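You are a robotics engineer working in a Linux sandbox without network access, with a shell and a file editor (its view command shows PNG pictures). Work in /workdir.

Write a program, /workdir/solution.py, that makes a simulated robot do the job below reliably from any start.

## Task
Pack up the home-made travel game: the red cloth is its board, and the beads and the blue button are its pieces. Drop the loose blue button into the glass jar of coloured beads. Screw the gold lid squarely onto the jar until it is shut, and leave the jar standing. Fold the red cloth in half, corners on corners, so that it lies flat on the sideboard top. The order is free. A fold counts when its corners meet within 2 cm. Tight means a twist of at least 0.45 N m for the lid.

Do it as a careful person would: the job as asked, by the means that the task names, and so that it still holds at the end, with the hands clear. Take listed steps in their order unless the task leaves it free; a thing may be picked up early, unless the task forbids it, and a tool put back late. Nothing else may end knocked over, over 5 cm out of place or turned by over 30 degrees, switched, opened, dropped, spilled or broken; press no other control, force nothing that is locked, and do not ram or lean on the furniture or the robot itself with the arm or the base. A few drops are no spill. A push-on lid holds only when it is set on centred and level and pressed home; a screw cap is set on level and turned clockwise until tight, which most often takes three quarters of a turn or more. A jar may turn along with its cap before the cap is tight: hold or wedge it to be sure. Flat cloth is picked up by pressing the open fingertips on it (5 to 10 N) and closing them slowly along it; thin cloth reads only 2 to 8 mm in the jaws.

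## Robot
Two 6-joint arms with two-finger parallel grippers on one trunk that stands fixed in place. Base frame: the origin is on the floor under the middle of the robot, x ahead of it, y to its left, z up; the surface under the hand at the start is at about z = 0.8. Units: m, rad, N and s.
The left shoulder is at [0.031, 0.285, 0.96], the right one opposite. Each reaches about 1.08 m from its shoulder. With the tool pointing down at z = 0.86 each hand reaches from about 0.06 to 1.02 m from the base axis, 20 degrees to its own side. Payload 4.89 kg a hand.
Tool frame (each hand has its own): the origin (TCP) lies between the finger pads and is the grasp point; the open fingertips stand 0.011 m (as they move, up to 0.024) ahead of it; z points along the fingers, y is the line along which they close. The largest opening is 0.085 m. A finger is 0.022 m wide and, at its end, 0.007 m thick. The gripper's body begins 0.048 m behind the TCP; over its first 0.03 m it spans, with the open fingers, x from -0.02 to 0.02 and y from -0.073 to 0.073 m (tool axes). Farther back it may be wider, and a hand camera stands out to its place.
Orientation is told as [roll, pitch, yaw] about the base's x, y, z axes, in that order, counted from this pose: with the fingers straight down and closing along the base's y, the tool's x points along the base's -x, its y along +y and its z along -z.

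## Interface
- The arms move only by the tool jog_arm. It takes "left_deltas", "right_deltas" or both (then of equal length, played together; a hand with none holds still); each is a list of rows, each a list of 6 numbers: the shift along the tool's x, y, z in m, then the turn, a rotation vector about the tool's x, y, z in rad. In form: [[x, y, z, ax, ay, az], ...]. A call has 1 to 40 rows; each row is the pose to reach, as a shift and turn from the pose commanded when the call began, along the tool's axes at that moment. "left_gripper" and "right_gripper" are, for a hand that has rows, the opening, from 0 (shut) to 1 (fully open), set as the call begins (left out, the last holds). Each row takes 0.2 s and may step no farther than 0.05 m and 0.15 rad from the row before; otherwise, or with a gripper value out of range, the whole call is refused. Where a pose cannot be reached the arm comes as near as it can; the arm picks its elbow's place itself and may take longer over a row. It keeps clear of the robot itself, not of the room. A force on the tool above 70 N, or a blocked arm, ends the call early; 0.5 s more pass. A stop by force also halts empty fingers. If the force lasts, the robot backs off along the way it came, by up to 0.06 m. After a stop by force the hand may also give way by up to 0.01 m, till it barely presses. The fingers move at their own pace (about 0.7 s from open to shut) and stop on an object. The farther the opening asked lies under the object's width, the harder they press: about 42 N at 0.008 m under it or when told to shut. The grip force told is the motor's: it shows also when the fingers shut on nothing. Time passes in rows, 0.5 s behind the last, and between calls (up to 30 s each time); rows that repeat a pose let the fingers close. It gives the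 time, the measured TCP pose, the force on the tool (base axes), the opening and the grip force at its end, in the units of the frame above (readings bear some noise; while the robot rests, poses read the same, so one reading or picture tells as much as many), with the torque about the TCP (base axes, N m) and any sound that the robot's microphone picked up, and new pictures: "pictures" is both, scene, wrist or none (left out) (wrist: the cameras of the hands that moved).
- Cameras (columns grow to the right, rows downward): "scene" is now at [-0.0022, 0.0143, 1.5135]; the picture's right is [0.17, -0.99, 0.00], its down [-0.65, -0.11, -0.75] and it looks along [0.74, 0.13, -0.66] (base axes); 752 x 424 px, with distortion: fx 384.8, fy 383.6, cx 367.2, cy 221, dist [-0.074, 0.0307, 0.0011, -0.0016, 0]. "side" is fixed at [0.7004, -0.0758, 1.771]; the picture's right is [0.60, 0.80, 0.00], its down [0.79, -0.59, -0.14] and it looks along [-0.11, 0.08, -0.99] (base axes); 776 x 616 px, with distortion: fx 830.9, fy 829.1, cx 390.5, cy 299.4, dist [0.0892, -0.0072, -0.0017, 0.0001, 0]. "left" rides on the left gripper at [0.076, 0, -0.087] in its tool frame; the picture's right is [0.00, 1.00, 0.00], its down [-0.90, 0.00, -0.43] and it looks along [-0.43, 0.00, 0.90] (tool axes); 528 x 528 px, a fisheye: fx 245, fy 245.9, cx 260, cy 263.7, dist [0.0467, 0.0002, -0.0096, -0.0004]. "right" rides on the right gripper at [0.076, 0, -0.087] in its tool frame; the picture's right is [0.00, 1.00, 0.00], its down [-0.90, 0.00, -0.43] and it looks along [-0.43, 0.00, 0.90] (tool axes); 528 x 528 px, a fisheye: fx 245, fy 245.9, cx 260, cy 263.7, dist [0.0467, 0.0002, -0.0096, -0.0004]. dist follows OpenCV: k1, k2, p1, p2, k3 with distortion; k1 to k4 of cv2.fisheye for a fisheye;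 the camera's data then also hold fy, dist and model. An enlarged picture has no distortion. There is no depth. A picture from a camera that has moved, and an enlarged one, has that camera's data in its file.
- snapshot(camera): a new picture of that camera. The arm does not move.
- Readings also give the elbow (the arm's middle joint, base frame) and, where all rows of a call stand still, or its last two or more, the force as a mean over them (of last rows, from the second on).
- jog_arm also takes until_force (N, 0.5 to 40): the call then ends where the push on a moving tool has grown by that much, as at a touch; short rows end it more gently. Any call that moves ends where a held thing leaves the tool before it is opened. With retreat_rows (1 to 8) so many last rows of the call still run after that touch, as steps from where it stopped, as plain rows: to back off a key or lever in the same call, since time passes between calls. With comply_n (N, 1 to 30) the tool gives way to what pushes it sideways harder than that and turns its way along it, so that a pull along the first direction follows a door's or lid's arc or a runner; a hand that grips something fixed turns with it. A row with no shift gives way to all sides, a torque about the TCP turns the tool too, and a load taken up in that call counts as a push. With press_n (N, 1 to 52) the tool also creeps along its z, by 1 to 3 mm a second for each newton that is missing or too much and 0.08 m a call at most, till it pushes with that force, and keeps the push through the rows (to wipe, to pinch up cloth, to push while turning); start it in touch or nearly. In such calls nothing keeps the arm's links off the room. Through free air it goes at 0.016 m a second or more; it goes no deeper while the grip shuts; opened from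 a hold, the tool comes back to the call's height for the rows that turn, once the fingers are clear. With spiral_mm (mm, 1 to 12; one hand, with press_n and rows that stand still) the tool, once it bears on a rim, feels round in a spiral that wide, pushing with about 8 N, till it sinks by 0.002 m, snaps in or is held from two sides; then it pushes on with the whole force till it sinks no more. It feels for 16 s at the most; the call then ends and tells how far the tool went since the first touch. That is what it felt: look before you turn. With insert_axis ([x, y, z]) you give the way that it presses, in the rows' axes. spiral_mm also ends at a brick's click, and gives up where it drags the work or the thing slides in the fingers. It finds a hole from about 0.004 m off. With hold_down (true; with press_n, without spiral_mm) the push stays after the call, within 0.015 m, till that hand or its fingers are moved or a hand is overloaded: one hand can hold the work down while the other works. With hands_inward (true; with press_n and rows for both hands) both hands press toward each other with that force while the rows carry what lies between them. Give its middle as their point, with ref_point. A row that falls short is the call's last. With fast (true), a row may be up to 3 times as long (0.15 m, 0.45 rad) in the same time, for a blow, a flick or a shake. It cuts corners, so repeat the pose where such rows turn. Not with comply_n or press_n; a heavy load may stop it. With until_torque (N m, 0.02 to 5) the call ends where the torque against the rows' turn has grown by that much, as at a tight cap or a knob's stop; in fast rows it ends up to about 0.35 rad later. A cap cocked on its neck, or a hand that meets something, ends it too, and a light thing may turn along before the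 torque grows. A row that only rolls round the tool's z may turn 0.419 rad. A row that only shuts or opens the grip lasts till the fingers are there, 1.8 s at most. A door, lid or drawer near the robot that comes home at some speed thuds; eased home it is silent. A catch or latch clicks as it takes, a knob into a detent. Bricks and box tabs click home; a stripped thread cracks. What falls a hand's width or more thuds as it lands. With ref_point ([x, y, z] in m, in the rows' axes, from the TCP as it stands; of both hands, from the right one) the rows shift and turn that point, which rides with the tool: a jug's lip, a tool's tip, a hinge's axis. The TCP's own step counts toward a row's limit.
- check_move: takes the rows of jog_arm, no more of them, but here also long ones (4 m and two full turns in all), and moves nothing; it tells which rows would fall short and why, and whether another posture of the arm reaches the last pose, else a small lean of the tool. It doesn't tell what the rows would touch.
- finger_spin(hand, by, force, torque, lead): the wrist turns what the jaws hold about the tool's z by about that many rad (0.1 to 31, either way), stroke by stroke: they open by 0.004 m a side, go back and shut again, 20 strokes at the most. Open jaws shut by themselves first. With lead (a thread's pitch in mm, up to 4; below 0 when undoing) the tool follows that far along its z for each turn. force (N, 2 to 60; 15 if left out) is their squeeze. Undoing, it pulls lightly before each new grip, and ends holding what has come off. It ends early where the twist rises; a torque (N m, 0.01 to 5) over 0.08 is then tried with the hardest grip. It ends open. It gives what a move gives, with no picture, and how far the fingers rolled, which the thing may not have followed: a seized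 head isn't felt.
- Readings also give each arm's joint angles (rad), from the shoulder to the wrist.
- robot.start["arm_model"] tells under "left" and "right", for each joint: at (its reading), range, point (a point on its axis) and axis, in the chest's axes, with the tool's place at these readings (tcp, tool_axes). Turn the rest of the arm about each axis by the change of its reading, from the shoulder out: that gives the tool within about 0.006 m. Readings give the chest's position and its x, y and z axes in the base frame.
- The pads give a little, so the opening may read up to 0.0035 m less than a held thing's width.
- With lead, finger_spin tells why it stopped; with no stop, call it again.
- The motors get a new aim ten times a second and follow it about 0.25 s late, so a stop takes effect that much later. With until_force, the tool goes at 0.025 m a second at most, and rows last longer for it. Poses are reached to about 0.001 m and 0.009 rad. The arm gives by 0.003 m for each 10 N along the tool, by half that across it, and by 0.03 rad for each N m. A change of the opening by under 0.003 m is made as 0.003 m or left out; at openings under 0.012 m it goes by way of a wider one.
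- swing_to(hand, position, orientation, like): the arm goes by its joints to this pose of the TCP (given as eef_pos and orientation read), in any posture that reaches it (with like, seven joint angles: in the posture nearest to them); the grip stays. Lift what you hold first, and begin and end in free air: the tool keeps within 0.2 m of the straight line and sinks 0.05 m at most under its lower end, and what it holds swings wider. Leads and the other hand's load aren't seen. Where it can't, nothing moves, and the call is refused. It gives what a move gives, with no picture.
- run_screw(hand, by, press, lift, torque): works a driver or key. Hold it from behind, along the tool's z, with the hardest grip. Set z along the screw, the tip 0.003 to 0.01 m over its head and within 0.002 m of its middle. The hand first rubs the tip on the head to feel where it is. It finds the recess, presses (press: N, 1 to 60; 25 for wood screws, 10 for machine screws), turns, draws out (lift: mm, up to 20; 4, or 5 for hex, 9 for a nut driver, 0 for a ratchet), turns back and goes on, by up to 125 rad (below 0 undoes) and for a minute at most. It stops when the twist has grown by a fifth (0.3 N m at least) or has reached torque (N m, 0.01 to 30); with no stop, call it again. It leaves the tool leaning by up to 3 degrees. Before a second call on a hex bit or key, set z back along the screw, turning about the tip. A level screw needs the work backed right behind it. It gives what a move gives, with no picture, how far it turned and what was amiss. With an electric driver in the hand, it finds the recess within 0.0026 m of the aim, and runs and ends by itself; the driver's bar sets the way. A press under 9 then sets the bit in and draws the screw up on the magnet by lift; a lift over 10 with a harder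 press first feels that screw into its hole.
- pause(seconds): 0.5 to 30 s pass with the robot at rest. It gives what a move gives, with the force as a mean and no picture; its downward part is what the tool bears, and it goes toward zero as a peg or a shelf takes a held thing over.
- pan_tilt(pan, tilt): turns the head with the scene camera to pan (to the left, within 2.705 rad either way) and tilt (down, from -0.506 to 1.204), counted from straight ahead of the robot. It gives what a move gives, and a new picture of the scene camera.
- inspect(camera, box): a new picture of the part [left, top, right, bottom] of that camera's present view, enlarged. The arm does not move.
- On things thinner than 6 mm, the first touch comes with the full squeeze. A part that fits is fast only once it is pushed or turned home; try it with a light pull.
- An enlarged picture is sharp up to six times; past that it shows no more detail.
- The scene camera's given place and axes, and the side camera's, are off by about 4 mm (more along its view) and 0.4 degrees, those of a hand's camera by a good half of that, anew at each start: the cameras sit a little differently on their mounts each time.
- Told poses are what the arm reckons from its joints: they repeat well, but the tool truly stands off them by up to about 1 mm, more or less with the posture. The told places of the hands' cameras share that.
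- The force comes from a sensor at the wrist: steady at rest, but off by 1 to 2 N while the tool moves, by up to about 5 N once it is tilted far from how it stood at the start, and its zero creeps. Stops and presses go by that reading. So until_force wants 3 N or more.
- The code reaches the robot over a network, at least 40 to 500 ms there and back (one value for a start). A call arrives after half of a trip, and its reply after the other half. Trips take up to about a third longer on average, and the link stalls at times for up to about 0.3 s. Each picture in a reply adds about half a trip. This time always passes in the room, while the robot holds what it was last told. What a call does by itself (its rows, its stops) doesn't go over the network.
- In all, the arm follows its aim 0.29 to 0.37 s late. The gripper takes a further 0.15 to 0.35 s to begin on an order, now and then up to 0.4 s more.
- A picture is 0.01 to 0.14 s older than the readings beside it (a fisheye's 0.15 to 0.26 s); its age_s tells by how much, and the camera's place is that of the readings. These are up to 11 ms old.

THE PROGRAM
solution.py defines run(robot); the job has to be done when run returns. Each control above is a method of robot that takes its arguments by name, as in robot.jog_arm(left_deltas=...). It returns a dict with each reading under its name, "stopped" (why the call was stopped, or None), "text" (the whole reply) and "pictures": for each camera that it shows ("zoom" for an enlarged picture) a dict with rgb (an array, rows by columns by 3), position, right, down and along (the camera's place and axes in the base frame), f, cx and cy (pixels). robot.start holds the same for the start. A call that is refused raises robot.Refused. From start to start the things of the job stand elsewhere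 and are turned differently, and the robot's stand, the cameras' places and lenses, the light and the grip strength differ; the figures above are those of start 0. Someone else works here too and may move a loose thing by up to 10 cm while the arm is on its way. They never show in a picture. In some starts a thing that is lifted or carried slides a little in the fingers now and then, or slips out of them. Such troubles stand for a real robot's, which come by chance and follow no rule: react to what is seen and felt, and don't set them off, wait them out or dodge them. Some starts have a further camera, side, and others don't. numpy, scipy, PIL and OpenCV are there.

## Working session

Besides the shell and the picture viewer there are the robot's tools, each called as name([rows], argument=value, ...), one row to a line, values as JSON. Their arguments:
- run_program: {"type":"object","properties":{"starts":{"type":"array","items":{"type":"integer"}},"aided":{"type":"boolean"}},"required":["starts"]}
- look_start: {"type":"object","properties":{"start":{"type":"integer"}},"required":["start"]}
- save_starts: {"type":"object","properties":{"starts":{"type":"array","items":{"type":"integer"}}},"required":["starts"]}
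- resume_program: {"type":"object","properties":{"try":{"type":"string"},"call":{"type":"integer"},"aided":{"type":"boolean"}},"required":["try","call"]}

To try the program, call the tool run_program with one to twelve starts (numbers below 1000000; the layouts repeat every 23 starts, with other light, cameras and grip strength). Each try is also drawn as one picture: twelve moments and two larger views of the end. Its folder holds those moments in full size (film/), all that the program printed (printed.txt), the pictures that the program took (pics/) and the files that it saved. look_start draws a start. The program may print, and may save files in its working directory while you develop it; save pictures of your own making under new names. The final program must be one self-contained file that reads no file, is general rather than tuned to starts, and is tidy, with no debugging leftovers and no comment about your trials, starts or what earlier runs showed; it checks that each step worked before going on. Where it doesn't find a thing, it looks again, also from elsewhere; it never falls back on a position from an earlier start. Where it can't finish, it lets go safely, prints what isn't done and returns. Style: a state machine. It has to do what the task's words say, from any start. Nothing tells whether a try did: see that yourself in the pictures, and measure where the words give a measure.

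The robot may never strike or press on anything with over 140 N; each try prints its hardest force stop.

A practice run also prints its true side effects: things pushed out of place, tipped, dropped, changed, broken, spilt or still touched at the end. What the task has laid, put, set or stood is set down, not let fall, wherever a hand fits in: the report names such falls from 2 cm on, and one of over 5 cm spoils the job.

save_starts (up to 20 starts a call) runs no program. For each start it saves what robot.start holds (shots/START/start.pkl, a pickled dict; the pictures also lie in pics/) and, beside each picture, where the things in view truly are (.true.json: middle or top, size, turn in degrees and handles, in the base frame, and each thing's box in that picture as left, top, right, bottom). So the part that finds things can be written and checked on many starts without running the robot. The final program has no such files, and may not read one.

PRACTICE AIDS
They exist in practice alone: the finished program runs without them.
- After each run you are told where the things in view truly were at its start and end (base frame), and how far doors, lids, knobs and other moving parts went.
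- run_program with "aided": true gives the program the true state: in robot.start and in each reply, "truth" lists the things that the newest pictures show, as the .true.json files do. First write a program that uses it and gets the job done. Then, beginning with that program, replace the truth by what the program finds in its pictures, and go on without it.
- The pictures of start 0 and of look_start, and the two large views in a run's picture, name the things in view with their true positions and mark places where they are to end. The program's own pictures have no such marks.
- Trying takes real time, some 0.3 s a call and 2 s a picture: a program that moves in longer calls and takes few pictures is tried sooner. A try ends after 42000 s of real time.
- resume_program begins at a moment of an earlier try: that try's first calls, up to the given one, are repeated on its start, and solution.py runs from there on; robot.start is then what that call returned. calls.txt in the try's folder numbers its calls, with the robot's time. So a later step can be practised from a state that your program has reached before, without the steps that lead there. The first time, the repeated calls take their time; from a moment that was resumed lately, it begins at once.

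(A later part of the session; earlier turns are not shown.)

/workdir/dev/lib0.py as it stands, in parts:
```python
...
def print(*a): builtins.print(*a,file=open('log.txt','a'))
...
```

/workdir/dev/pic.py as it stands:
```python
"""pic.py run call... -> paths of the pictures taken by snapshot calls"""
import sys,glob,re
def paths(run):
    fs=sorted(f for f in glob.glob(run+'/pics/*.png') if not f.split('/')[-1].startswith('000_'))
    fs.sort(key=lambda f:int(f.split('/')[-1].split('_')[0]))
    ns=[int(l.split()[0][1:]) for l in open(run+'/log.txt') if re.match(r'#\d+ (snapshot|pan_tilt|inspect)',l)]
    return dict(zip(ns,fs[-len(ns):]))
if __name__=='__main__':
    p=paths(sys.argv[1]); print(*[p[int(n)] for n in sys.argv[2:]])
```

View /workdir/runs/043_start217/film.png

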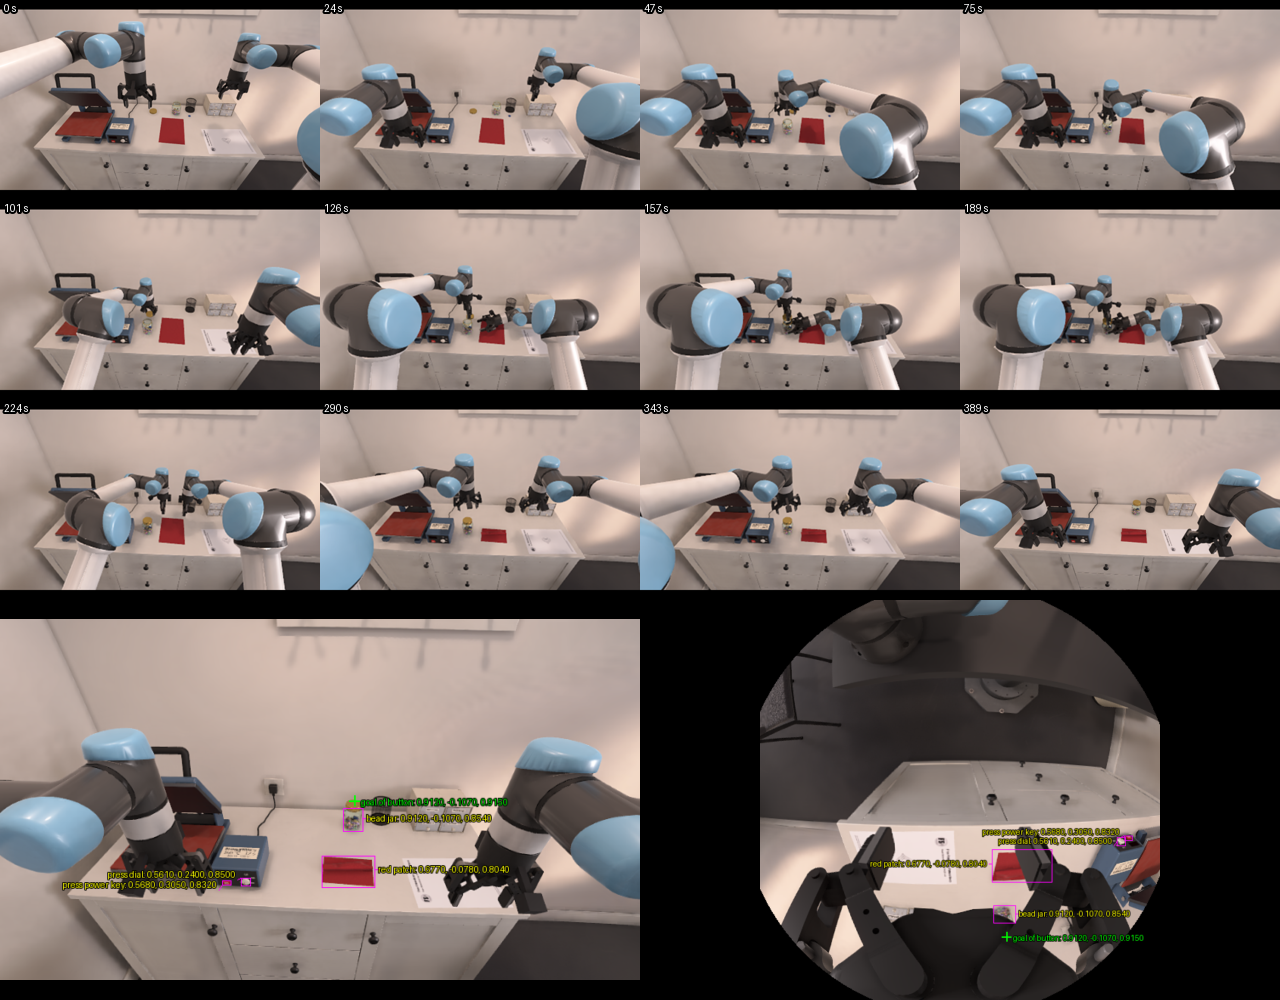

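```bash
cd /workdir && cat src/a_body.py
```

```text
"""Pack up the travel game: button into the jar, lid screwed shut, cloth folded in half.

The jar is carried to a free spot beside the cloth, where one hand can hold it while the
other screws the lid on and where it is out of the way of the fold. Then it goes back.
Everything is found with the hands' cameras. Lengths are in m, angles in rad.
"""
from itertools import product
from typing import NamedTuple

import cv2
import numpy as np
from scipy.spatial.transform import Rotation

TABLE = 0.8
CRUISE = 1.0            # a TCP this high passes over all loose things
CARRYING = 0.025        # a load this high stays off the top even if it slides in the fingers
UP = np.array([0.0, 0.0, 1.0])
FINGERS_DOWN = np.diag([-1.0, 1.0, -1.0])
SIDE = {"left": 1, "right": -1}
OTHER = {"left": "right", "right": "left"}
HOLDER, TURNER = "right", "left"
WIDE = 0.085            # the largest opening
SHUT = 0.0006           # jaws that read less are empty


class Setback(Exception):
    """A step did not have the result that it should have."""


# ---------------------------------------------------------------- the things

class Round(NamedTuple):
    """How a round thing looks: a disc with a side, or a thin ring (side 0)."""
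    colour: str
    contrast: float
    radius: float
    top: float
    side: float
    share: float        # so much of its outline has to show, at least


class Grip(NamedTuple):
    """How a thing is gripped from above, and the room that it takes."""
    opening: float      # before the grip
    widths: tuple       # what the jaws read when they hold it
    height: float       # of the grip's middle over the table
    tips: float         # of the fingertips over the table
    on_cloth: float     # so much higher on the cloth, which the fingers would catch
    pitches: tuple      # leans of the tool that will do, the best one first
    radius: float
    top: float


LOOKS = {
    "jar": Round("gold", 0.03, 0.0295, 0.092, 0.0, 0.45),
    "lid": Round("gold", 0.10, 0.0305, 0.015, 0.015, 0.62),
    "button": Round("blue", 0.18, 0.0095, 0.004, 0.004, 0.35),
    "pen pot": Round("dark", 0.12, 0.039, 0.095, 0.0, 0.45),
}
SHUT_JAR = LOOKS["lid"]._replace(top=0.112, side=0.02, share=0.72)
GRIPS = {
    "jar": Grip(WIDE, (0.051, 0.064), 0.104, 0.093, 0.0, (0.2, 0.35, 0.0, 0.5, 0.65), 0.036, 0.112),
    "lid": Grip(WIDE, (0.058, 0.064), 0.009, 0.003, 0.005, (0.0, 0.15, 0.3, 0.45), 0.0305, 0.015),
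    "button": Grip(0.036, (0.018, 0.024), 0.002, 0.001, 0.0, (0.0,), 0.011, 0.004),
}
DRAWER_BOX = (0.13, 0.206, 0.129)
CONTROL_BOX = (0.16, 0.14, 0.085)
CLOTH = (0.25, 0.17)


# ---------------------------------------------------------------- poses and room

def rotation(vector):
    return cv2.Rodrigues(np.asarray(vector, float))[0]


def unit(vector):
    return vector / (np.linalg.norm(vector) + 1e-12)


def heading(angle):
    return np.array([np.cos(angle), np.sin(angle)])


def wrapped(angle):
    return (angle + np.pi) % (2 * np.pi) - np.pi


def over(xy, height):
    return np.array([xy[0], xy[1], TABLE + height])


def shoulder(hand):
    return np.array([0.06, 0.42 * SIDE[hand], 0.96])


def bearing(hand, place):
    """The twist of the tool over a place that leaves the wrist the most play either way."""
    x, y = place[:2] - shoulder(hand)[:2]
    return np.arctan2(y, x) + 0.2 * SIDE[hand]


def tip_reach(opening):
    """How far the fingertips stand ahead of the TCP."""
    return np.interp(opening, [0.022, 0.04, 0.06, 0.085], [0.0238, 0.0221, 0.0187, 0.011])


class Pose(NamedTuple):
    """A tool pose: fingers down, twisted about the vertical, then leant by a rotation vector."""
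    tcp: np.ndarray
    twist: float
    lean: np.ndarray = np.zeros(3)

    @property
    def axes(self):
        return rotation(self.lean) @ rotation(self.twist * UP) @ FINGERS_DOWN

    def pitched(self, pitch, toward):
        return self._replace(lean=pitch * np.array([np.sin(toward), -np.cos(toward), 0.0]))

    def shifted(self, xy):
        return self._replace(tcp=self.tcp + [xy[0], xy[1], 0.0])

    def raised(self, height):
        return self._replace(tcp=self.tcp + height * UP)

    def backed(self, distance):
        return self._replace(tcp=self.tcp - distance * self.axes[:, 2])

    def overhead(self):
        """Drawn back along the fingers as far as the cruising height."""
        rise = max(0.0, CRUISE - self.tcp[2])
        back = self.backed(rise)
        return back.raised(self.tcp[2] + rise - back.tcp[2])

    def toward(self, other, share):
        return Pose(*(a + (b - a) * share for a, b in zip(self, other)))


def parking_pose(hand):
    return Pose(np.array([0.33, 0.28 * SIDE[hand], 1.1]), 0.0)


def grip_pose(grip, xy, twist, pitch):
    """The pose in which the shut fingers hold a thing that stands at xy."""
    beyond = (grip.height - grip.tips - 0.011 * abs(np.sin(pitch))) / np.cos(pitch)
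    pose = Pose(over(xy, grip.height), twist).pitched(pitch, twist)
    return pose.backed(tip_reach(np.mean(grip.widths)) - beyond)


def holding_pose(xy):
    """The pose that holds the jar from the side, with the camera on top and the wrist raised."""
    pitch = np.radians(76)
    x, y = xy - shoulder(HOLDER)[:2]
    toward = np.arctan2(y, x) + np.arccos(min(1, (0.127 + 0.2423 * np.sin(pitch)) / np.hypot(x, y)))
    return Pose(over(xy - 0.008 * heading(toward), 0.036), toward - np.pi).pitched(pitch, toward)


def hand_outline(opening):
    """Points on the hand's edges in the tool frame: finger, links, body, plug and camera."""
    half, tip, spread = opening / 2, tip_reach(opening), opening / WIDE
    finger = [(0.011, half, tip), (0.011, half + 0.007, tip), (0.011, half + 0.014, tip - 0.007),
              (0.011, half + 0.014, tip - 0.04), (0.014, half + 0.033, tip - 0.047),
              (0.019, 0.067, -0.066 - 0.02 * spread), (0.019, 0.067, -0.08 - 0.02 * spread),
              (0.02, 0.035, -0.095), (0.02, 0.035, -0.15), (0.038, 0.012, -0.15), (0.036, 0.012, -0.095),
              (0.02, 0.02, -0.065), (0.02, half + 0.012, tip - 0.042)]
    plug = [(-0.036, 0.015, -0.086), (-0.053, 0.015, -0.086), (-0.053, 0.015, -0.123)]
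    camera = [(0.038, 0.006, -0.125), (0.064, 0.013, -0.096), (0.087, 0.013, -0.085),
              (0.098, 0.013, -0.108), (0.075, 0.013, -0.119)]
    edges = [edge for line in (finger, np.multiply(finger, [-1, 1, 1]), plug, camera) for edge in zip(line, line[1:])]
    points = np.vstack([np.linspace(a, b, 2 + int(np.linalg.norm(np.subtract(a, b)) / 0.007)) for a, b in edges])
    return np.vstack([points, points * [1, -1, 1]])


def arm_line(hand, pose):
    """Points along the middle of the forearm and the wrist; None if the pose is out of reach."""
    upper, fore, side, base = 0.425, 0.392, SIDE[hand], shoulder(hand)
    along = pose.axes[:, 2]
    wrist = pose.tcp - 0.2423 * along
    x, y, _ = wrist - base
    ahead = np.r_[heading(np.arctan2(y, x) + side * np.arcsin(0.127 / max(np.hypot(x, y), 0.13))), 0]
    inward = side * np.cross(ahead, UP)
    knuckle = wrist - 0.1 * unit(side * np.cross(inward, along))
    cuff = knuckle - 0.127 * inward
    span = np.linalg.norm(cuff - base)
    if not 0.2 < span < upper + fore - 0.01 or abs(pose.twist - bearing(hand, wrist)) > 2.8:
        return None
    rise = (np.arcsin((cuff[2] - base[2]) / span)
            + np.arccos((upper ** 2 + span ** 2 - fore ** 2) / (2 * upper * span)))
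    elbow = base + upper * (np.cos(rise) * ahead + np.sin(rise) * UP)
    return np.vstack([np.linspace(elbow, cuff, 12), cuff - 0.025 * inward, knuckle, wrist])


class Solid(NamedTuple):
    """Something in the way: a rectangle, grown by a radius, between two heights over the table."""
    xy: np.ndarray
    half: tuple
    radius: float
    top: float
    foot: float = -1.0


def gap(points, solids):
    """The least distance between some points and some solids."""
    least = 1.0
    for solid in solids:
        aside = np.hypot(*np.maximum(abs(points[:, :2] - solid.xy) - solid.half, 0).T) - solid.radius
        heights = points[:, 2] - TABLE
        least = min(least, np.hypot(aside.clip(0), heights - heights.clip(solid.foot, solid.top)).min())
    return least


def room(hand, poses, outline, solids):
    """The least clearance of hand and arm in some poses; 0 or less if they touch or can't reach."""
    least, solids = 1.0, [*solids, Solid(parking_pose(OTHER[hand]).tcp[:2], (0, 0), 0.09, 1)]
    for pose in poses:
        arm = arm_line(hand, pose)
        if arm is None or least <= 0:
            return -1.0
        least = min(least, gap(arm, solids) - 0.055, gap(pose.tcp + outline @ pose.axes.T, solids))
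    return least


def way_in(pose):
    """Poses on the way down to a pose from the cruising height, and the one that lifts a load off it."""
    return [pose.toward(pose.overhead(), share) for share in (0, 0.15, 0.3, 0.6, 1)] + [pose.raised(CARRYING + 0.01)]


def standing_outline(grip, xy):
    """Points on the surface of a thing that stands at xy."""
    return np.array([over(xy + grip.radius * heading(angle), height)
                     for angle in np.arange(16) * np.pi / 8 for height in (0, grip.top)])
```

```bash
cd /workdir && cat src/b_eyes.py
```

```text
# ---------------------------------------------------------------- seeing

class View:
    """A picture as maps of colour, balanced on the white top, that can be read at points in space."""

    def __init__(self, picture, tool_axes=None, opening=WIDE):
        self.picture, self.tool_axes, self.opening = picture, tool_axes, opening
        self.remount(np.zeros(6))
        rgb = picture["rgb"].astype(np.float32)
        grey = rgb.mean(2)
        bright = rgb[grey >= np.percentile(grey, 80)]
        unclipped = bright[bright.max(1) < 250]
        red, green, blue = cv2.split(rgb / (np.median(unclipped if len(unclipped) > 500 else bright, 0) + 1))
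        total = red + green + blue + 0.15
        self.maps = {"gold": (np.minimum(red, green) - blue) / total,
                     "red": (red - np.maximum(green, blue)) / total,
                     "blue": (blue - red) / total,
                     "dark": -np.log(total / 3.15)}

    def remount(self, error):
        """Put the camera off its told pose by a shift and a turn, given in its own axes."""
        told = np.array([self.picture[axis] for axis in ("right", "down", "along")], float)
        self.eye = self.picture["position"] + told.T @ error[:3]
        self.axes = rotation(error[3:]).T @ told
        return self

    def pixels(self, rays):
        camera = {"model": "pinhole", "dist": np.zeros(5), "fy": self.picture["f"], **self.picture}
        k = camera["dist"]
        x, y, z = np.moveaxis(rays @ self.axes.T, -1, 0)
        aside = np.hypot(x, y) + 1e-9
        angle = np.minimum(np.arctan2(aside, z), 1.1)
        if camera["model"] == "fisheye":
            spread = angle * np.polyval([*k[::-1], 1], angle ** 2)
        else:
            spread = np.tan(angle) * np.polyval([k[4], k[1], k[0], 1], np.tan(angle) ** 2)
        column = camera["cx"] + camera["f"] * spread * x / aside
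        row = camera["cy"] + camera["fy"] * spread * y / aside
        rows, columns = camera["rgb"].shape[:2]
        inside = (angle < 1.06) & (column > 1) & (row > 1) & (column < columns - 2) & (row < rows - 2)
        return column.astype(np.float32), row.astype(np.float32), inside

    def past_fingers(self, rays):
        if self.tool_axes is None:
            return True
        x, y, z = np.moveaxis(rays @ self.tool_axes, -1, 0)
        inward = np.maximum(-x, 1e-6)
        level = 0.062 * z / inward - 0.087
        between = 0.09 * abs(y) / inward < self.opening / 2 - 0.005
        beside = 0.062 * abs(y) / inward > self.opening / 2 + 0.02
        tips = tip_reach(self.opening)
        return (level > tips + 0.005) | (between & (level > -0.035)) | (beside & (level > tips - 0.028))

    def sample(self, colour, points):
        """The colour's strength at a 2-D array of points, and which of them are in sight."""
        rays = points - self.eye
        column, row, inside = self.pixels(rays)
        return cv2.remap(self.maps[colour], column, row, cv2.INTER_LINEAR), inside & self.past_fingers(rays)

    def weight(self, points):
        """Near views count for more; this is 1 at half a metre."""
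        return (0.25 / np.sum((points - self.eye) ** 2, -1)) ** 2


def plane(area, margin, step, height):
    """A level grid of points over an area (its least and its greatest xy) and a margin of cells."""
    low, high = area[0] - np.multiply(margin, step), area[1] + np.multiply(margin, step)
    x, y = np.meshgrid(np.arange(low[0], high[0], step), np.arange(low[1], high[1], step), indexing="ij")
    return np.dstack([x, y, np.full_like(x, TABLE + height)])


def peak(scores, points, least):
    best = np.unravel_index(scores.argmax(), scores.shape)
    return points[best][:2] if scores[best] >= least else None


def guess_round(views, look, area):
    """The few places in the area where most of a round thing's outline shows."""
    step = 0.002
    margin = int((look.radius + 0.008) / step) + 1

    def at(grid, radius, angle=0.0):
        i, j = margin + np.rint(radius * heading(angle) / step).astype(int)
        return grid[i:i + grid.shape[0] - 2 * margin, j:j + grid.shape[1] - 2 * margin]

    points = plane(area, margin, step, look.top)
    votes = voters = 0
    for view in views:
        top, seen = view.sample(look.colour, points)
        outside = np.minimum(top, view.sample(look.colour, points - look.side * UP)[0]).clip(0)
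        weights = (seen * view.weight(points) / 24).astype(np.float32)
        vote = 0
        for angle in np.arange(24) * np.pi / 12:
            if look.side:
                contrast = at(top, look.radius - 0.005, angle) - at(outside, look.radius + 0.005, angle)
            else:
                beside = np.maximum(at(top, look.radius - 0.007, angle), at(top, look.radius + 0.007, angle))
                contrast = at(top, look.radius, angle) - beside
            vote = vote + at(weights, look.radius, angle) * np.clip(contrast / look.contrast, 0, 1)
            voters = voters + at(weights, look.radius, angle)
        votes = votes + cv2.dilate(vote, np.ones((3, 3)))       # views differ by a few mm
    scores = votes / np.maximum(voters, np.maximum(1, 0.7 * views[-1].weight(at(points, 0))))
    scores += 0.05 * cv2.GaussianBlur(scores, (0, 0), 2)
    peaks = (scores >= look.share) & (scores == cv2.dilate(scores, np.ones((15, 15))))
    return at(points, 0)[peaks][np.argsort(-scores[peaks])[:4], :2]


def fit_round(view, look, xy):
    """Fit a round thing's outline near xy: its place, and the share of the outline that fits."""
    normals = heading(np.arange(60) * np.pi / 30).T
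    model = np.c_[normals, np.ones(len(normals))]
    for span in (0.008, 0.006, 0.005):
        across = np.linspace(-span, span, 41)
        height = TABLE + look.top - look.side * (normals @ (view.eye[:2] - xy) > look.radius)
        spokes = xy + normals[:, None] * (look.radius + across)[:, None]
        profile, seen = view.sample(look.colour, np.dstack([spokes, np.outer(height, np.ones(41))]))
        inner, outer = profile[:, :4].mean(1), profile[:, -4:].mean(1)
        edge = -np.gradient(profile, axis=1) if look.side else profile - np.maximum(inner, outer)[:, None]
        usable = seen.all(1) & ((inner - outer if look.side else edge.max(1)) > 0.6 * look.contrast)
        edge = np.maximum(edge - 0.3 * edge.max(1, keepdims=True), 0) + 1e-9
        offsets = edge @ across / edge.sum(1)
        weights = 1.0 * usable
        for tolerance in (0.004, 0.002, 0.001, 0.001):
            change = np.linalg.solve((model.T * weights) @ model + np.diag([0.1, 0.1, 3]),
                                     (model.T * weights) @ offsets)
            misses = offsets - model @ change
            weights = usable / (1 + (misses / tolerance) ** 2) ** 2
        xy = xy + change[:2]
    right_size = abs(change[2]) < 0.001 + 0.007 * np.linalg.norm(over(xy, look.top) - view.eye)
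    return xy, right_size * np.mean(usable & (abs(misses) < 0.0012))


def find_round(views, look, area):
    """The place in the area where a round thing fits best: well in one view or fairly in more. Else None."""
    best, most = None, 0.85
    for guess in guess_round(views, look, area):
        sightings = [(xy, fit) for xy, fit in (fit_round(view, look, guess) for view in views)
                     if fit > 0.6 and np.linalg.norm(xy - guess) < 0.01]
        support = sum(fit for _, fit in sightings)
        if support > most:
            best, most = np.median([xy for xy, _ in sightings], 0), support
    return best


def disc_height(view, look, xy):
    """The z of the top of a disc over xy, going by where its edge shows on the side away from the camera."""
    away, radii = unit(xy - view.eye[:2]), look.radius + np.linspace(-0.015, 0.015, 121)
    points = np.array([over(xy + radius * away, look.top) for radius in radii])
    profile = cv2.GaussianBlur(view.sample(look.colour, points[None])[0], (0, 0), 3)[0]
    ray = points[np.argmin(np.gradient(profile))] - view.eye
    return view.eye[2] + ray[2] * (np.linalg.norm(xy - view.eye[:2]) + look.radius) / np.linalg.norm(ray[:2])


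def mount_errors(views, things):
    """How each hand's camera sits off its told pose, if all (hand, view) are to agree on some {look: xy}."""
    fits = [(hand, view, look, *fit_round(view, look, things[look])) for (hand, view), look in product(views, things)]
    sightings = [fit[:4] for fit in fits if fit[4] > 0.8]
    model = np.zeros((len(sightings), 2, 12 + 2 * len(things)))
    for rows, (hand, view, look, xy) in zip(model, sightings):
        ray = over(xy, look.top) - view.eye
        onto_level = np.c_[np.eye(2), -ray[:2] / ray[2]]
        camera, thing = 6 * list(SIDE).index(hand), 12 + 2 * list(things).index(look)
        rows[:, camera:camera + 6] = -onto_level @ np.vstack([view.axes, np.cross(view.axes, ray)]).T
        rows[:, thing:thing + 2] = np.eye(2)
    model = model.reshape(-1, model.shape[2])
    places = np.ravel([xy for *_, xy in sightings])
    spread = np.r_[np.tile(np.repeat([0.0025, 0.004], 3), 2), np.full(2 * len(things), 100.0)]
    weights = np.ones(len(places))
    for tolerance in (0.004, 0.002, 0.001, 0.001):
        unknowns = np.linalg.solve((model.T * weights) @ model + np.diag((0.0005 / spread) ** 2),
                                   (model.T * weights) @ places)
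        weights = 1 / (1 + ((places - model @ unknowns) / tolerance) ** 2)
    return dict(zip(SIDE, unknowns[:12].reshape(2, 6)))


def mosaic(views, colour, points, treat=lambda values: values):
    """The weighted mean of what some views show at a grid of points."""
    total = weights = 0
    for view in views:
        values, seen = view.sample(colour, points)
        weight = seen * view.weight(points)
        total, weights = total + weight * treat(values), weights + weight
    return total / np.maximum(weights, 0.01)


def straight_edges(views, points, axis):
    """How clearly the views show an edge across the grid's x (axis 0) or y (axis 1)."""
    along, across = ((13, 1), (1, 11)) if axis == 0 else ((1, 13), (11, 1))

    def edges(values):
        slope = abs(cv2.blur(np.gradient(cv2.GaussianBlur(values, (0, 0), 0.8), axis=axis), along))
        slope = slope / (slope + 0.02)
        return slope - cv2.blur(slope, across)

    return mosaic(views, "dark", points, edges)


def find_drawer_box(views, area):
    """The middle of the drawer box, by the edges of its foot and its top."""
    step = 0.0025
    nx, ny = np.rint(np.array(DRAWER_BOX[:2]) / 2 / step).astype(int)
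    scores = 0
    for height in (0, DRAWER_BOX[2]):
        points = plane(area, (nx, ny), step, height)
        ends = cv2.blur(straight_edges(views, points, 0), (2 * ny, 1))[:, ny:-ny]
        flanks = cv2.blur(straight_edges(views, points, 1), (1, 2 * nx))[nx:-nx]
        edges = [ends[:-2 * nx], ends[2 * nx:], flanks[:, :-2 * ny], flanks[:, 2 * ny:]]
        scores = scores + np.mean(np.minimum(edges, 0.2), 0) / 2
    return peak(scores, points[nx:-nx, ny:-ny], 0.06)


def find_control_box(views, area):
    """The middle of the heat press's control box, by its blue top."""
    step = 0.005
    nx, ny = np.rint(np.array(CONTROL_BOX[:2]) / step).astype(int)
    points = plane(area, 0, step, CONTROL_BOX[2])
    blue = mosaic(views, "blue", points, lambda values: values > 0.06)
    blue = cv2.morphologyEx(blue, cv2.MORPH_CLOSE, np.ones((nx // 2, 1)))
    foot = mosaic(views, "blue", points - CONTROL_BOX[2] * UP, lambda values: values > 0.06)
    block = np.minimum(blue, cv2.morphologyEx(foot, cv2.MORPH_CLOSE, np.ones((nx * 3 // 4, 1))))
    return peak(cv2.blur(block, (ny, nx)), points, 0.5)


def find_back_edge(views, area):
    """The x of the sideboard's back edge."""
    points = plane(area, 0, 0.0025, 0)
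    found = peak(np.median(straight_edges(views, points, 0), 1), points[:, 0], 0.1)
    return None if found is None else found[0]


class Cloth(NamedTuple):
    near: dict          # the corners nearer the robot, by the hand on their side
    far: dict

    @property
    def middle(self):
        return np.mean([*self.near.values(), *self.far.values()], 0)

    @property
    def along(self):
        """The direction from the near edge to the far one."""
        return unit(sum(self.far[hand] - self.near[hand] for hand in SIDE))

    def length(self, hand):
        return np.linalg.norm(self.far[hand] - self.near[hand])

    @property
    def width(self):
        return np.linalg.norm(self.near["left"] - self.near["right"])

    def outward(self, hand):
        return SIDE[hand] * np.array([-self.along[1], self.along[0]])

    def distance(self, xy):
        """How far a place is outside the cloth."""
        corners = np.float32([self.near["left"], self.near["right"], self.far["right"], self.far["left"]])
        return -cv2.pointPolygonTest(corners, tuple(map(float, xy)), True)


def find_cloth(views, area, step=0.001):
    """The largest patch of the cloth's red in the area, or None. Fingers may split it in the views."""
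    points = plane(area, 0, step, 0.001)
    red = mosaic(views, "red", points)
    mask = cv2.morphologyEx((red > 0.11).astype(np.uint8), cv2.MORPH_OPEN, np.ones((3, 3)))
    _, labels, stats, _ = cv2.connectedComponentsWithStats(mask)
    mask[stats[labels, cv2.CC_STAT_AREA] * step ** 2 < 0.04 * np.prod(CLOTH)] = 0
    count, labels = cv2.connectedComponents(cv2.dilate(mask, np.ones((int(0.04 / step),) * 2)))
    patches = [patch for patch in (mask * labels == label for label in range(1, count))
               if 0.15 < patch.sum() * step ** 2 / np.prod(CLOTH) < 1.4 and np.median(red[patch]) > 0.295]
    if not patches:
        return None
    cells = points[max(patches, key=np.sum)][:, :2]
    turn = wrapped(4 * np.radians(cv2.minAreaRect(cells.astype(np.float32) * 1000)[2])) / 4
    near, far = ({hand: cells[np.argmax(cells @ heading(turn + side * diagonal))] for hand, side in SIDE.items()}
                 for diagonal in (0.75 * np.pi, 0.25 * np.pi))
    return Cloth(near, far)


# ---------------------------------------------------------------- moving

class Arms:
    """The robot's controls in terms of poses in the base frame."""

    def __init__(self, robot):
        self.robot = robot
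        self.reading = robot.start
        self.mounts = {hand: np.zeros(6) for hand in SIDE}

    def pose(self, hand):
        tcp = np.array(self.reading[hand + "_eef_pos"], float)
        turn = Rotation.from_euler("xyz", self.reading[hand + "_orientation"]).as_matrix()
        lean = unit(np.cross(UP, turn[:, 2])) * np.arccos(min(1.0, turn[2, 2]))
        level = rotation(-lean) @ turn
        easy = bearing(hand, tcp)
        return Pose(tcp, easy + wrapped(np.arctan2(level[1, 0], level[0, 0]) - easy), lean)

    def width(self, hand):
        return self.reading[hand + "_width"]

    def twisting(self, hand):
        """The torque that resists turning the hand clockwise, seen from above."""
        return self.reading[hand + "_ft_torque"][2]

    def look(self, hand):
        picture = self.robot.snapshot(camera=hand)["pictures"][hand]
        return View(picture, self.pose(hand).axes, self.width(hand)).remount(self.mounts[hand])

    def jog(self, rows, opening=None, **options):
        """One jog_arm call with rows for each hand named; gives the reason if it was stopped."""
        for hand in rows:
            options[hand + "_deltas"] = np.asarray(rows[hand], float).tolist()
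            if opening is not None:
                options[hand + "_gripper"] = float(min(1.0, opening / WIDE))
        try:
            self.reading = self.robot.jog_arm(**options)
        except self.robot.Refused as refusal:
            raise Setback(f"a move was refused: {refusal}") from refusal
        return self.reading["stopped"]

    def stay(self, hands, rows=1, **options):
        return self.jog({hand: np.zeros((rows, 6)) for hand in hands}, **options)

    def follow(self, ways, step=0.04, rest=0, **options):
        """Take each hand named through its list of poses; gives the reason if it was stopped."""
        track = [{hand: self.pose(hand) for hand in ways}]
        for poses in zip(*ways.values()):
            start, goal = track[-1], dict(zip(ways, poses))
            count = 1 + int(max(max(np.linalg.norm(b.tcp - a.tcp) / step,
                                    (np.linalg.norm(b.lean - a.lean) + abs(b.twist - a.twist)) / 0.135)
                                for a, b in zip(start.values(), poses)))
            track += [{hand: start[hand].toward(goal[hand], (i + 1) / count) for hand in ways}
                      for i in range(count)]
        track += track[-1:] * rest
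        for first in range(1, len(track), 40):
            rows = {}
            for hand in ways:
                here = self.pose(hand)
                rows[hand] = [np.r_[here.axes.T @ (poses[hand].tcp - here.tcp),
                                    Rotation.from_matrix(here.axes.T @ poses[hand].axes).as_rotvec()]
                              for poses in track[first:first + 40]]
            if self.jog(rows, **options):
                break
        return self.reading["stopped"]

    def move(self, ways, **options):
        """Like follow, for ways on which nothing should be met."""
        stopped = self.follow(ways, **options)
        if stopped:
            raise Setback(f"a move was stopped: {stopped}")
        for hand, way in ways.items():
            if np.linalg.norm(self.pose(hand).tcp - way[-1].tcp) > 0.006:
                raise Setback(f"the {hand} hand fell short of its goal")

    def travel(self, goals, opening=None):
        """Up to the cruising height, across, and down to the goals, to rest there."""
        ways = {hand: [self.pose(hand).overhead(), goal.overhead(), goal] for hand, goal in goals.items()}
        self.move(ways, opening=opening, rest=1)

    def lower_to_touch(self, hand, depth, force=4):
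        """Go straight down by the depth at most; tells whether something was met."""
        return bool(self.follow({hand: [self.pose(hand).raised(-depth)]}, step=0.0025, until_force=force))

    def park(self, *hands):
        goals = {hand: parking_pose(hand) for hand in hands
                 if np.linalg.norm(self.pose(hand).tcp - parking_pose(hand).tcp) > 0.01}
        if goals:
            self.travel(goals)
```

```bash
cd /workdir && sed -n 312,470p src/c_job.py; cat dev/wrap.py
```

```text
    # ------------------------------------------------------------ states: looking and choosing

    def find_board(self):
        """Find the cloth, around which the game lies."""
        arms, area = self.arms, (np.array([0.3, -0.7]), np.array([1.1, 0.7]))
        self.cloth = find_cloth([View(arms.robot.start["pictures"]["scene"])], area, 0.004)
        for pan in (0.0, 0.5, -0.5):
            if self.cloth is None:
                arms.park(*SIDE)
                picture = arms.robot.pan_tilt(pan=pan, tilt=0.8)["pictures"]["scene"]
                self.cloth = find_cloth([View(picture)], area, 0.004)
        if self.cloth is None:
            print("    the red cloth is not to be seen")
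        return self.survey if self.cloth else self.finish

    def survey(self):
        """Look the top over with both hands, from other places after each setback."""
        arms, middle = self.arms, self.cloth.middle
        elsewhere = heading(2.4 * len(self.setbacks)) - heading(0)
        stand = middle + 0.05 * self.cloth.along * (FOLDED in self.done) + 0.03 * elsewhere
        by_hand = []
        for ahead, left, twist in ((-0.04, 0.14, 0.0), (0.06, 0.1, 1.4), (0.13, 0.07, 0.0), (0.06, 0.1, -1.4)):
            arms.travel({hand: Pose(over(stand + [ahead, left + 0.17 * (side - 1)], 0.27),
                                    side * twist + 0.3 * elsewhere[1]).pitched(0.2, 0)
                         for hand, side in SIDE.items()}, WIDE)
            by_hand += [(hand, arms.look(hand)) for hand in SIDE]
        views = [view for _, view in by_hand]
        area = stand + [-0.21, -0.55], stand + [0.38, 0.5]
        self.note_round_things(views, area)
        if self.goal is None:
            errors = mount_errors(by_hand, {LOOKS[name]: xy for name, xy in self.places.items()})
            arms.mounts = {hand: arms.mounts[hand] + errors[hand] for hand in SIDE}
            self.note_round_things([view.remount(arms.mounts[hand]) for hand, view in by_hand], area)
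        for _ in range(2):
            if self.goal == LID_SHUT and ("jar" if self.lid_on else "lid") not in self.places:
                self.lid_on = not self.lid_on       # it may have fallen onto the jar, or off it
                self.note_round_things(views, area)
        self.note_fixtures(views, area)
        self.cloth = find_cloth(views, around(middle, 0.28), 0.002) or self.cloth
        unseen = {*LOOKS, "box", "press", "wall"} - {*self.places, *self.fixtures}
        if unseen and self.goal is None and len(self.setbacks) < 2:
            raise Setback(f"not seen yet: {', '.join(sorted(unseen))}")
        return self.choose

    def note_round_things(self, views, area):
        away = {"button": BUTTON_IN in self.done, "lid": self.lid_on}
        found = {name: find_round(views, self.look_of(name), area) for name in LOOKS if not away.get(name)}
        self.places = {name: xy for name, xy in self.places.items() if name not in GRIPS}
        self.places.update({name: xy for name, xy in found.items() if xy is not None})

    def note_fixtures(self, views, area):
        box, control = find_drawer_box(views, area), find_control_box(views, area)
        edge = find_back_edge(views, (area[0] + [0.3, 0.3], area[1] + [0.1, -0.2]))
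        if box is not None:
            knobs = [Solid(box + [-0.075, y], (0, 0), 0.007, 0.093, 0.017) for y in (-0.051, 0.051)]
            self.fixtures.setdefault("box", [Solid(box, np.divide(DRAWER_BOX[:2], 2), 0, DRAWER_BOX[2]), *knobs])
        if control is not None:
            self.fixtures.setdefault("press", [Solid(control, (0.085, 0.07), 0.008, CONTROL_BOX[2]),
                                               Solid(control + [0.07, 0.24], (0.17, 0.16), 0, 0.135),
                                               Solid(control + [0.14, 0.236], (0.05, 0.152), 0, 0.29),
                                               Solid(control + [0.035, 0.236], (0.06, 0.152), 0, 0.39)])
        if edge is not None:
            self.fixtures.setdefault("wall", [Solid(np.array([edge + 0.53, 0]), (0.5, 2), 0, 2)])

    def choose(self):
        """Go on with the first part of the job that is neither done nor given up."""
        for goal, state in ((JAR_OUT, self.bring_jar), (BUTTON_IN, self.pick_button), (LID_SHUT, self.bring_lid),
                            (FOLDED, self.pinch_cloth), (JAR_BACK, self.return_jar)):
            possible = goal in (JAR_OUT, FOLDED) or JAR_OUT in self.done
            if possible and goal not in self.done and self.setbacks.count(goal) < TRIES:
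                self.goal = goal
                return state
        return self.finish

    def achieved(self):
        self.done.add(self.goal)
        return self.choose

    # ------------------------------------------------------------ states: jar

    def bring_jar(self):
        """Stand the jar beside the cloth, with room for both hands and for the fold."""
        cloth, grip, jar, solids = self.cloth, GRIPS["jar"], self.place_of("jar"), self.solids(but="jar")
        small = [solid for solid in solids if solid.top < 0.03]

        def clearance(xy):
            outline, standing = standing_outline(grip, xy), [Solid(xy, (0, 0), grip.radius, grip.top)]
            return min(gap(outline, solids) - 0.02, gap(outline, small) - 0.03,
                       room(HOLDER, holding_way(xy), hand_outline(WIDE), solids),
                       room(TURNER, way_in(turning_pose(xy, LID_SEATED)), hand_outline(WIDE), solids),
                       *(room(hand, fold_way(cloth, hand), hand_outline(PINCH), standing) for hand in SIDE))

        spot = roomiest([(0.03 * (abs(ahead + 0.04) + aside) + 0.003 * (hand == HOLDER),
                          cloth.middle + ahead * cloth.along + aside * cloth.outward(hand))
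                         for hand, ahead, aside in product(SIDE, np.arange(-0.12, 0.13, 0.02), (0.17, 0.19, 0.23))],
                        clearance)
        if spot is None:
            raise Setback("there is no free spot for the jar")
        self.pick("jar", best_grip(grip, [jar, spot], solids))
        if self.jar_home is None:
            self.jar_home = self.load.xy
        self.put(spot)
        return self.achieved()

    def return_jar(self):
        """Stand the jar where it stood, a little to the free side if that is a cramped place."""
        grip, jar, solids = GRIPS["jar"], self.place_of("jar"), self.solids(but="jar")
        spot = roomiest([(distance / 2, self.jar_home + distance * heading(angle))
                         for distance, angle in product((0, 0.01, 0.02), np.arange(8) * np.pi / 4)],
                        lambda xy: gap(standing_outline(grip, xy), solids) / 2 + 0.002)
        if spot is None:
            raise Setback("the jar's place is taken")
        self.pick("jar", best_grip(grip, [spot, jar], solids))
        self.put(spot)
        if np.linalg.norm(self.places["jar"] - self.jar_home) > 0.03:
            raise Setback("the jar stands beside its place")
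        return self.achieved()

    # ------------------------------------------------------------ states: button

    def pick_button(self):
        if "button" not in self.places or np.linalg.norm(self.places["button"] - self.place_of("jar")) < 0.04:
            self.places.pop("button", None)
            return self.check_button
        choice = best_grip(GRIPS["button"], [self.places["button"]], self.solids(but="button"))
        if choice is None:
            return self.draw_button_out
        self.pick("button", choice)
        return self.drop_button

    def draw_button_out(self):
        """Slide the button out of a cramped place, under the tips of the leaning fingers."""
        arms, button = self.arms, self.places["button"]
        choice = best_pull(GRIPS["button"], button, self.solids(but="button"))
        if choice is None:
            raise Setback("the button lies where the hands can't get at it")
        hand, pose, pull = choice
        self.make_way_for(hand)
        arms.travel({hand: pose.backed(0.1)}, 0)
        pose = pose.shifted(self.confirm(hand, "button") - button)
        arms.move({hand: [pose.raised(0.005)]}, step=0.01, until_force=6)
        arms.lower_to_touch(hand, 0.012, force=3)
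        pressed = arms.pose(hand).raised(-0.001)
        arms.move({hand: [pressed, pressed.shifted(pull), pressed.shifted(pull).raised(0.02)]}, step=0.008)
        self.places["button"] = button + pull
        arms.travel({hand: looking_pose(hand, button + pull)})
        self.confirm(hand, "button", within=0.08)
        return self.pick_button

    def drop_button(self):
        """Let the button go just inside the jar's mouth."""
        arms, hand = self.arms, self.load.hand
        mouth = mouth_pose(hand, self.place_of("jar"))
        self.carry(mouth.raised(0.025).shifted(0.02 * heading(mouth.twist)))
        mouth = mouth_pose(hand, self.confirm(hand, "jar"))
        arms.move({hand: [mouth]}, step=0.02)
        if arms.lower_to_touch(hand, 0.018) or not self.holds(hand, "button"):
            arms.move({hand: [mouth.raised(0.025)]}, step=0.02)
            raise Setback("the button did not get into the jar's mouth")


# ---- development wrapper: logs every call
import pickle as _pk, builtins as _bi
np.set_printoptions(precision=4, suppress=True, linewidth=200)
_log = open('log.txt', 'a')
def print(*a):
    _bi.print(*a, file=_log, flush=True)
    if str(a[0]).startswith(('   ', 'NOT')): _bi.print(*[str(x)[:150] for x in a])
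class _Spy:
    def __init__(s, r): s.r = r; s.start = r.start; s.Refused = r.Refused; s.n = 0
    def __getattr__(s, name):
        def call(**kw):
            o = getattr(s.r, name)(**kw); s.n += 1
            opt = {k: (round(v, 3) if isinstance(v, float) else v) for k, v in kw.items() if not k.endswith('deltas')}
            for h in SIDE:
                if h + '_deltas' in kw:
                    print(f"#{s.n} {o['t']:.1f} {h[0]} n{len(kw[h+'_deltas'])} {opt or ''} p{o[h+'_eef_pos']} o{o[h+'_orientation']} F{o[h+'_force']} T{o[h+'_ft_torque'][2]} w{o[h+'_width']} g{o[h+'_finger_force']}", 'STOP ' + o['stopped'][:150] if o['stopped'] else '')
            if name != 'jog_arm': print(f"#{s.n} {name} {opt}")
            else:
                ex = [l for l in o['text'].split('\n') if not l.startswith(('t:', 'left_', 'right_', 'chest', 'head')) and 'joints allow' not in l and l != o['stopped'] and 'stops so far' not in l]
                if ex: print('  EX', ex)
            t = o.get('truth')
            if t and name == 'snapshot':
                t = t.get('things', []) if isinstance(t, dict) else t
                print('  TRUE', *[(x['name'], x.get('own_corners') or x['centre'], x.get('tilt', x.get('top_z'))) for x in t if x['name'] in ('bead jar', 'lid', 'red patch') or x['name'] == 'button' and not (0.865 < x['centre'][2] < 0.88 and x['centre'][1] < -0.25)])
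            return o
        return call
def run(robot):
    job = Job(_Spy(robot))
    choose = job.choose
    def logged():
        print('DBG', job.places, {k: v[0].xy for k, v in job.fixtures.items()}, job.arms.mounts)
        _pk.dump({k: (tuple(v) if k == 'cloth' else {a: [tuple(x) for x in b] for a, b in v.items()} if k == 'fixtures' else v) for k, v in vars(job).items() if k not in ('arms', 'choose', 'load')} | {'mounts': job.arms.mounts}, open(f'state{job.arms.robot.n}.pkl', 'wb'))
        return choose()
    logged.__name__ = 'choose'
    job.choose = logged
    job.run()
```

```bash
cd /workdir && sed -n 98,119p runs/043_start217/calls.txt; cat dev/mont.py dev/views.py dev/mkres.py dev/mkfault.py; python3 dev/mont.py dev/m.png 3 450 runs/043_start217/pics/{128_left,137_left,146_left,129_right,138_right,147_right}.png; ls dev
```

```text
98 207.2 s snapshot
99 210.8 s jog_arm
100 212.2 s jog_arm
101 215.1 s jog_arm
102 223.7 s jog_arm
103 223.7 s snapshot
104 223.9 s snapshot
105 225.4 s jog_arm
106 226.3 s jog_arm
107 228.1 s jog_arm
108 233.8 s jog_arm
109 235.4 s jog_arm
110 237.3 s jog_arm
111 237.4 s snapshot
112 237.5 s snapshot
113 241.0 s jog_arm
114 244.1 s jog_arm
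115 245.9 s jog_arm
116 247.2 s jog_arm
117 249.0 s jog_arm
118 254.3 s jog_arm
119 254.4 s snapshot
import sys, cv2, numpy as np
out=sys.argv[1]; cols=int(sys.argv[2]); h=int(sys.argv[3]); fs=sys.argv[4:]
ims=[]
for f in fs:
    i=cv2.imread(f); i=cv2.resize(i,(int(i.shape[1]*h/i.shape[0]),h),interpolation=cv2.INTER_AREA if h<i.shape[0] else cv2.INTER_CUBIC)
    cv2.putText(i,'/'.join(f.split('/')[-2:])[-34:],(3,14),0,0.45,(0,255,255),1); ims.append(i)
rows=[np.hstack(ims[i:i+cols]) for i in range(0,len(ims),cols)]
W=max(r.shape[1] for r in rows)
cv2.imwrite(out,np.vstack([np.pad(r,((0,0),(0,W-r.shape[1]),(0,0))) for r in rows]))
import re,json,glob,pickle,cv2,numpy as np
from sol import *
from pic import paths
def getview(run,n,mount=True):
    run='/workdir/runs/'+run; f=paths(run)[n]; cam=json.load(open(f[:-4]+'.json')); cam['rgb']=cv2.imread(f)[...,::-1].copy()
    hand='left' if 'left' in f else 'right'; L=open(run+'/log.txt').read().split('\n'); truth=None
    for i,l in enumerate(L):
        m=re.match(r'#(\d+) [\d.]+ '+hand[0]+r' n.* p(\[.*?\]) o(\[.*?\]) F.* w([\d.]+) ',l)
        if m and int(m.group(1))<n: p,o,w=np.array(eval(m.group(2))),eval(m.group(3)),float(m.group(4))
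        if l.startswith(f'#{n} snapshot') and L[i+1].startswith('  TRUE'): truth={t[0]:t[1:] for t in eval('['+L[i+1][7:].replace(') (','),(')+']')}
    v=View(cam,Rotation.from_euler('xyz',o).as_matrix()@FINGERS_DOWN,w)
    st=[int(re.search(r'state(\d+)',x).group(1)) for x in glob.glob(run+'/state*.pkl')]; st=[s for s in st if s<n]
    v.state=pickle.load(open(f'{run}/state{max(st)}.pkl','rb')) if st else None
    if st and mount: v.remount(v.state['mounts'][hand])
    v.tcp=p; v.truth=truth; v.hand=hand
    return v
def calls_before(run,tag):
    out=[];last=None
    for l in open('/workdir/runs/'+run+'/log.txt'):
        m=re.match(r'#(\d+) snapshot',l)
        if m: last=int(m.group(1))
        if l.startswith(tag): out.append(last)
    return out
# mkres.py "overrides" run:call ... : a program that goes on from saved states (picked by the robot's time)
import sys, pickle, re
S={}
for a in sys.argv[2:]:
    r,c=a.split(':')
    t=[float(m.group(2)) for m in re.finditer(r'^#(\d+) ([\d.]+) ',open(f'/workdir/runs/{r}/log.txt').read(),re.M) if int(m.group(1))<=int(c)][-1]
    S[t]=open(f'/workdir/runs/{r}/state{c}.pkl','rb').read()
print(f'''

STATES={S!r}
{sys.argv[1]}
def run(robot):
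    job = Job(_Spy(robot))
    s = _pk.loads(STATES[min(STATES, key=lambda t: abs(t - robot.start['t']))])
    job.arms.mounts = s.pop('mounts'); s['cloth'] = Cloth(*s['cloth'])
    s['fixtures'] = {{a: [Solid(*x) for x in b] for a, b in s['fixtures'].items()}}
    vars(job).update(s)
    if 'ONLY' in globals(): job.done.add(JAR_BACK)
    job.find_board = job.choose
    job.run()
''')
import sys
from common import load
F=eval(sys.argv[1]); keys={tuple(np_ for np_ in [round(x,2) for x in load(s)[0]['left_eef_pos']+load(s)[0]['right_eef_pos']]):f for s,f in F.items()}
print(f'''

FAULTS={keys!r}
import sys as _sys
_jog=Arms.jog
_fired=[]
def _fjog(self, rows, opening=None, **options):
    st=self.robot.start; me=np.r_[st['left_eef_pos'],st['right_eef_pos']]
    faults=FAULTS[min(FAULTS,key=lambda k:np.linalg.norm(me-k))]
    fr=_sys._getframe(); names=[]
    while fr: names.append(fr.f_code.co_name); fr=fr.f_back
    n=len(next(iter(rows.values())))
    for f in faults:
        state,share=f
        if f not in _fired and state in names and ('carry' in names or 'carry_corners' in names) and n>8:
            _fired.append(f); k=max(1,int(n*share))
            _jog(self,{{h:list(r[:k]) for h,r in rows.items()}})
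            h=list(rows)[-1]; print('    FAULT',f,self.pose(h).tcp)
            _jog(self,{{h:np.zeros((2,6))}},self.width(h)+0.014); _jog(self,{{h:np.zeros((1,6))}},0 if 'jar' not in state else None)
            self.reading=dict(self.reading,stopped='injected'); return 'injected'
    return _jog(self,rows,opening,**options)
Arms.jog=_fjog
''')
build.sh
common.py
e1.py
e2.py
e3.py
e4.py
e5.py
e6.py
e7.py
e8.py
ed.py
f1.py
f2.py
f3.py
f4.py
final_v1.py
folds.py
fv.sh
ids.py
lg.sh
lib0.py
m.png
m0.png
m1.png
m2.png
mkfault.py
mkres.py
mont.py
p1.py
p2.py
p3.py
p4.py
p5.py
pic.py
sol.py
st.sh
sum.sh
summ.py
summ2.py
t1.py
t2.py
t3.py
t4.py
t5.py
t6.py
t7.py
tr.py
views.py
wrap.py
x_cloth.py
```

View /workdir/dev/m.png

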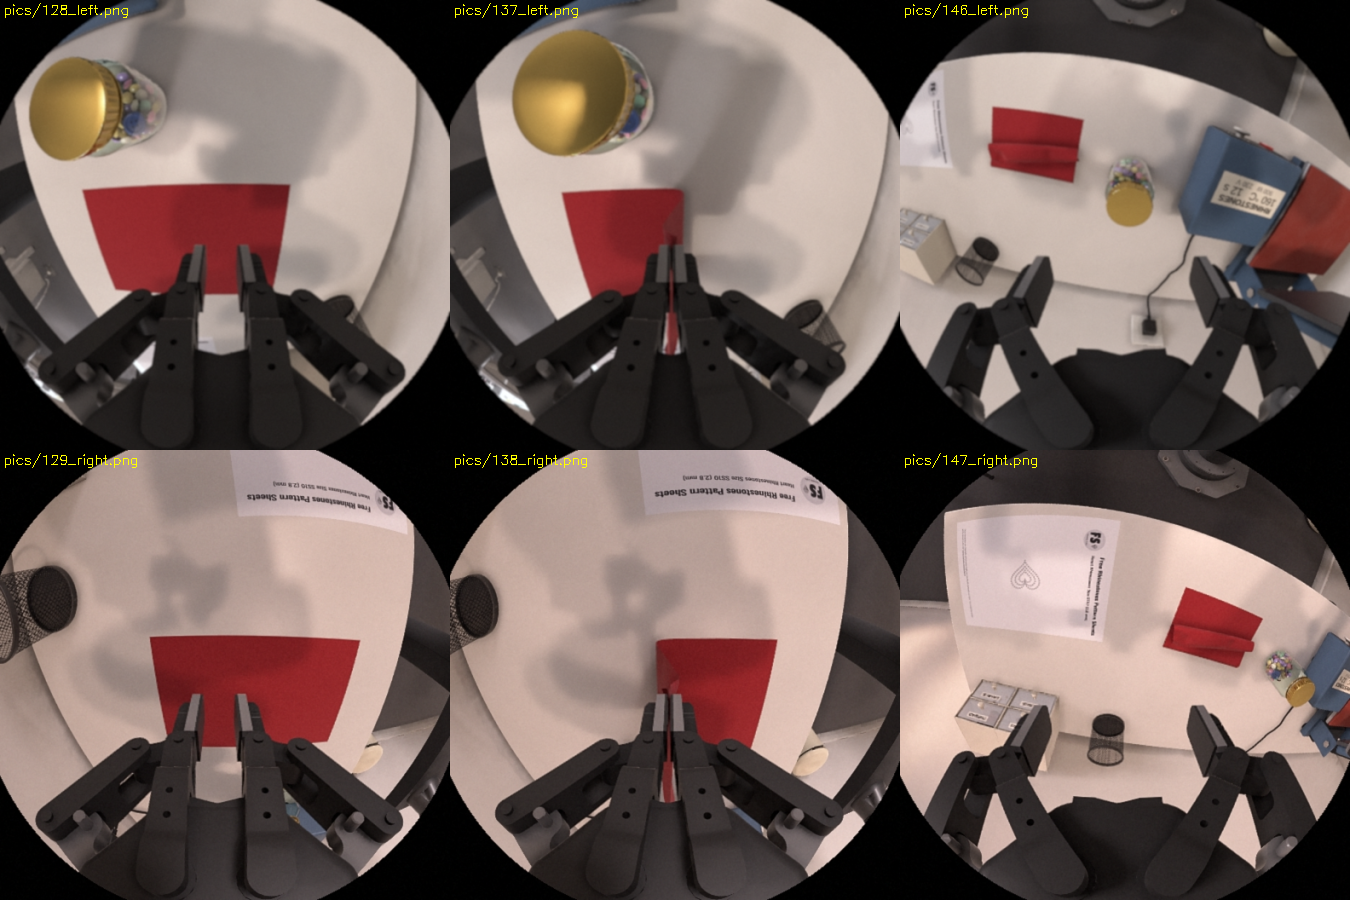

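```bash
cd /workdir && cat > dev/x_peek.py <<'E'
def run(robot):
    print(robot.start["text"][:1500])
    for c in ("left", "right", "scene", "side"):
        try:
            r = robot.snapshot(camera=c)
        except Exception as e:
            continue
        t = r.get("truth") or []
        t = t.get("things", []) if isinstance(t, dict) else t
        if c == "left": print([x for x in t if x["name"] == "red patch"])
    robot.inspect(camera="left", box=[130, 170, 390, 430])
    robot.inspect(camera="right", box=[130, 170, 390, 430])
E
cp dev/x_peek.py solution.py
```

```text
(no output)
```

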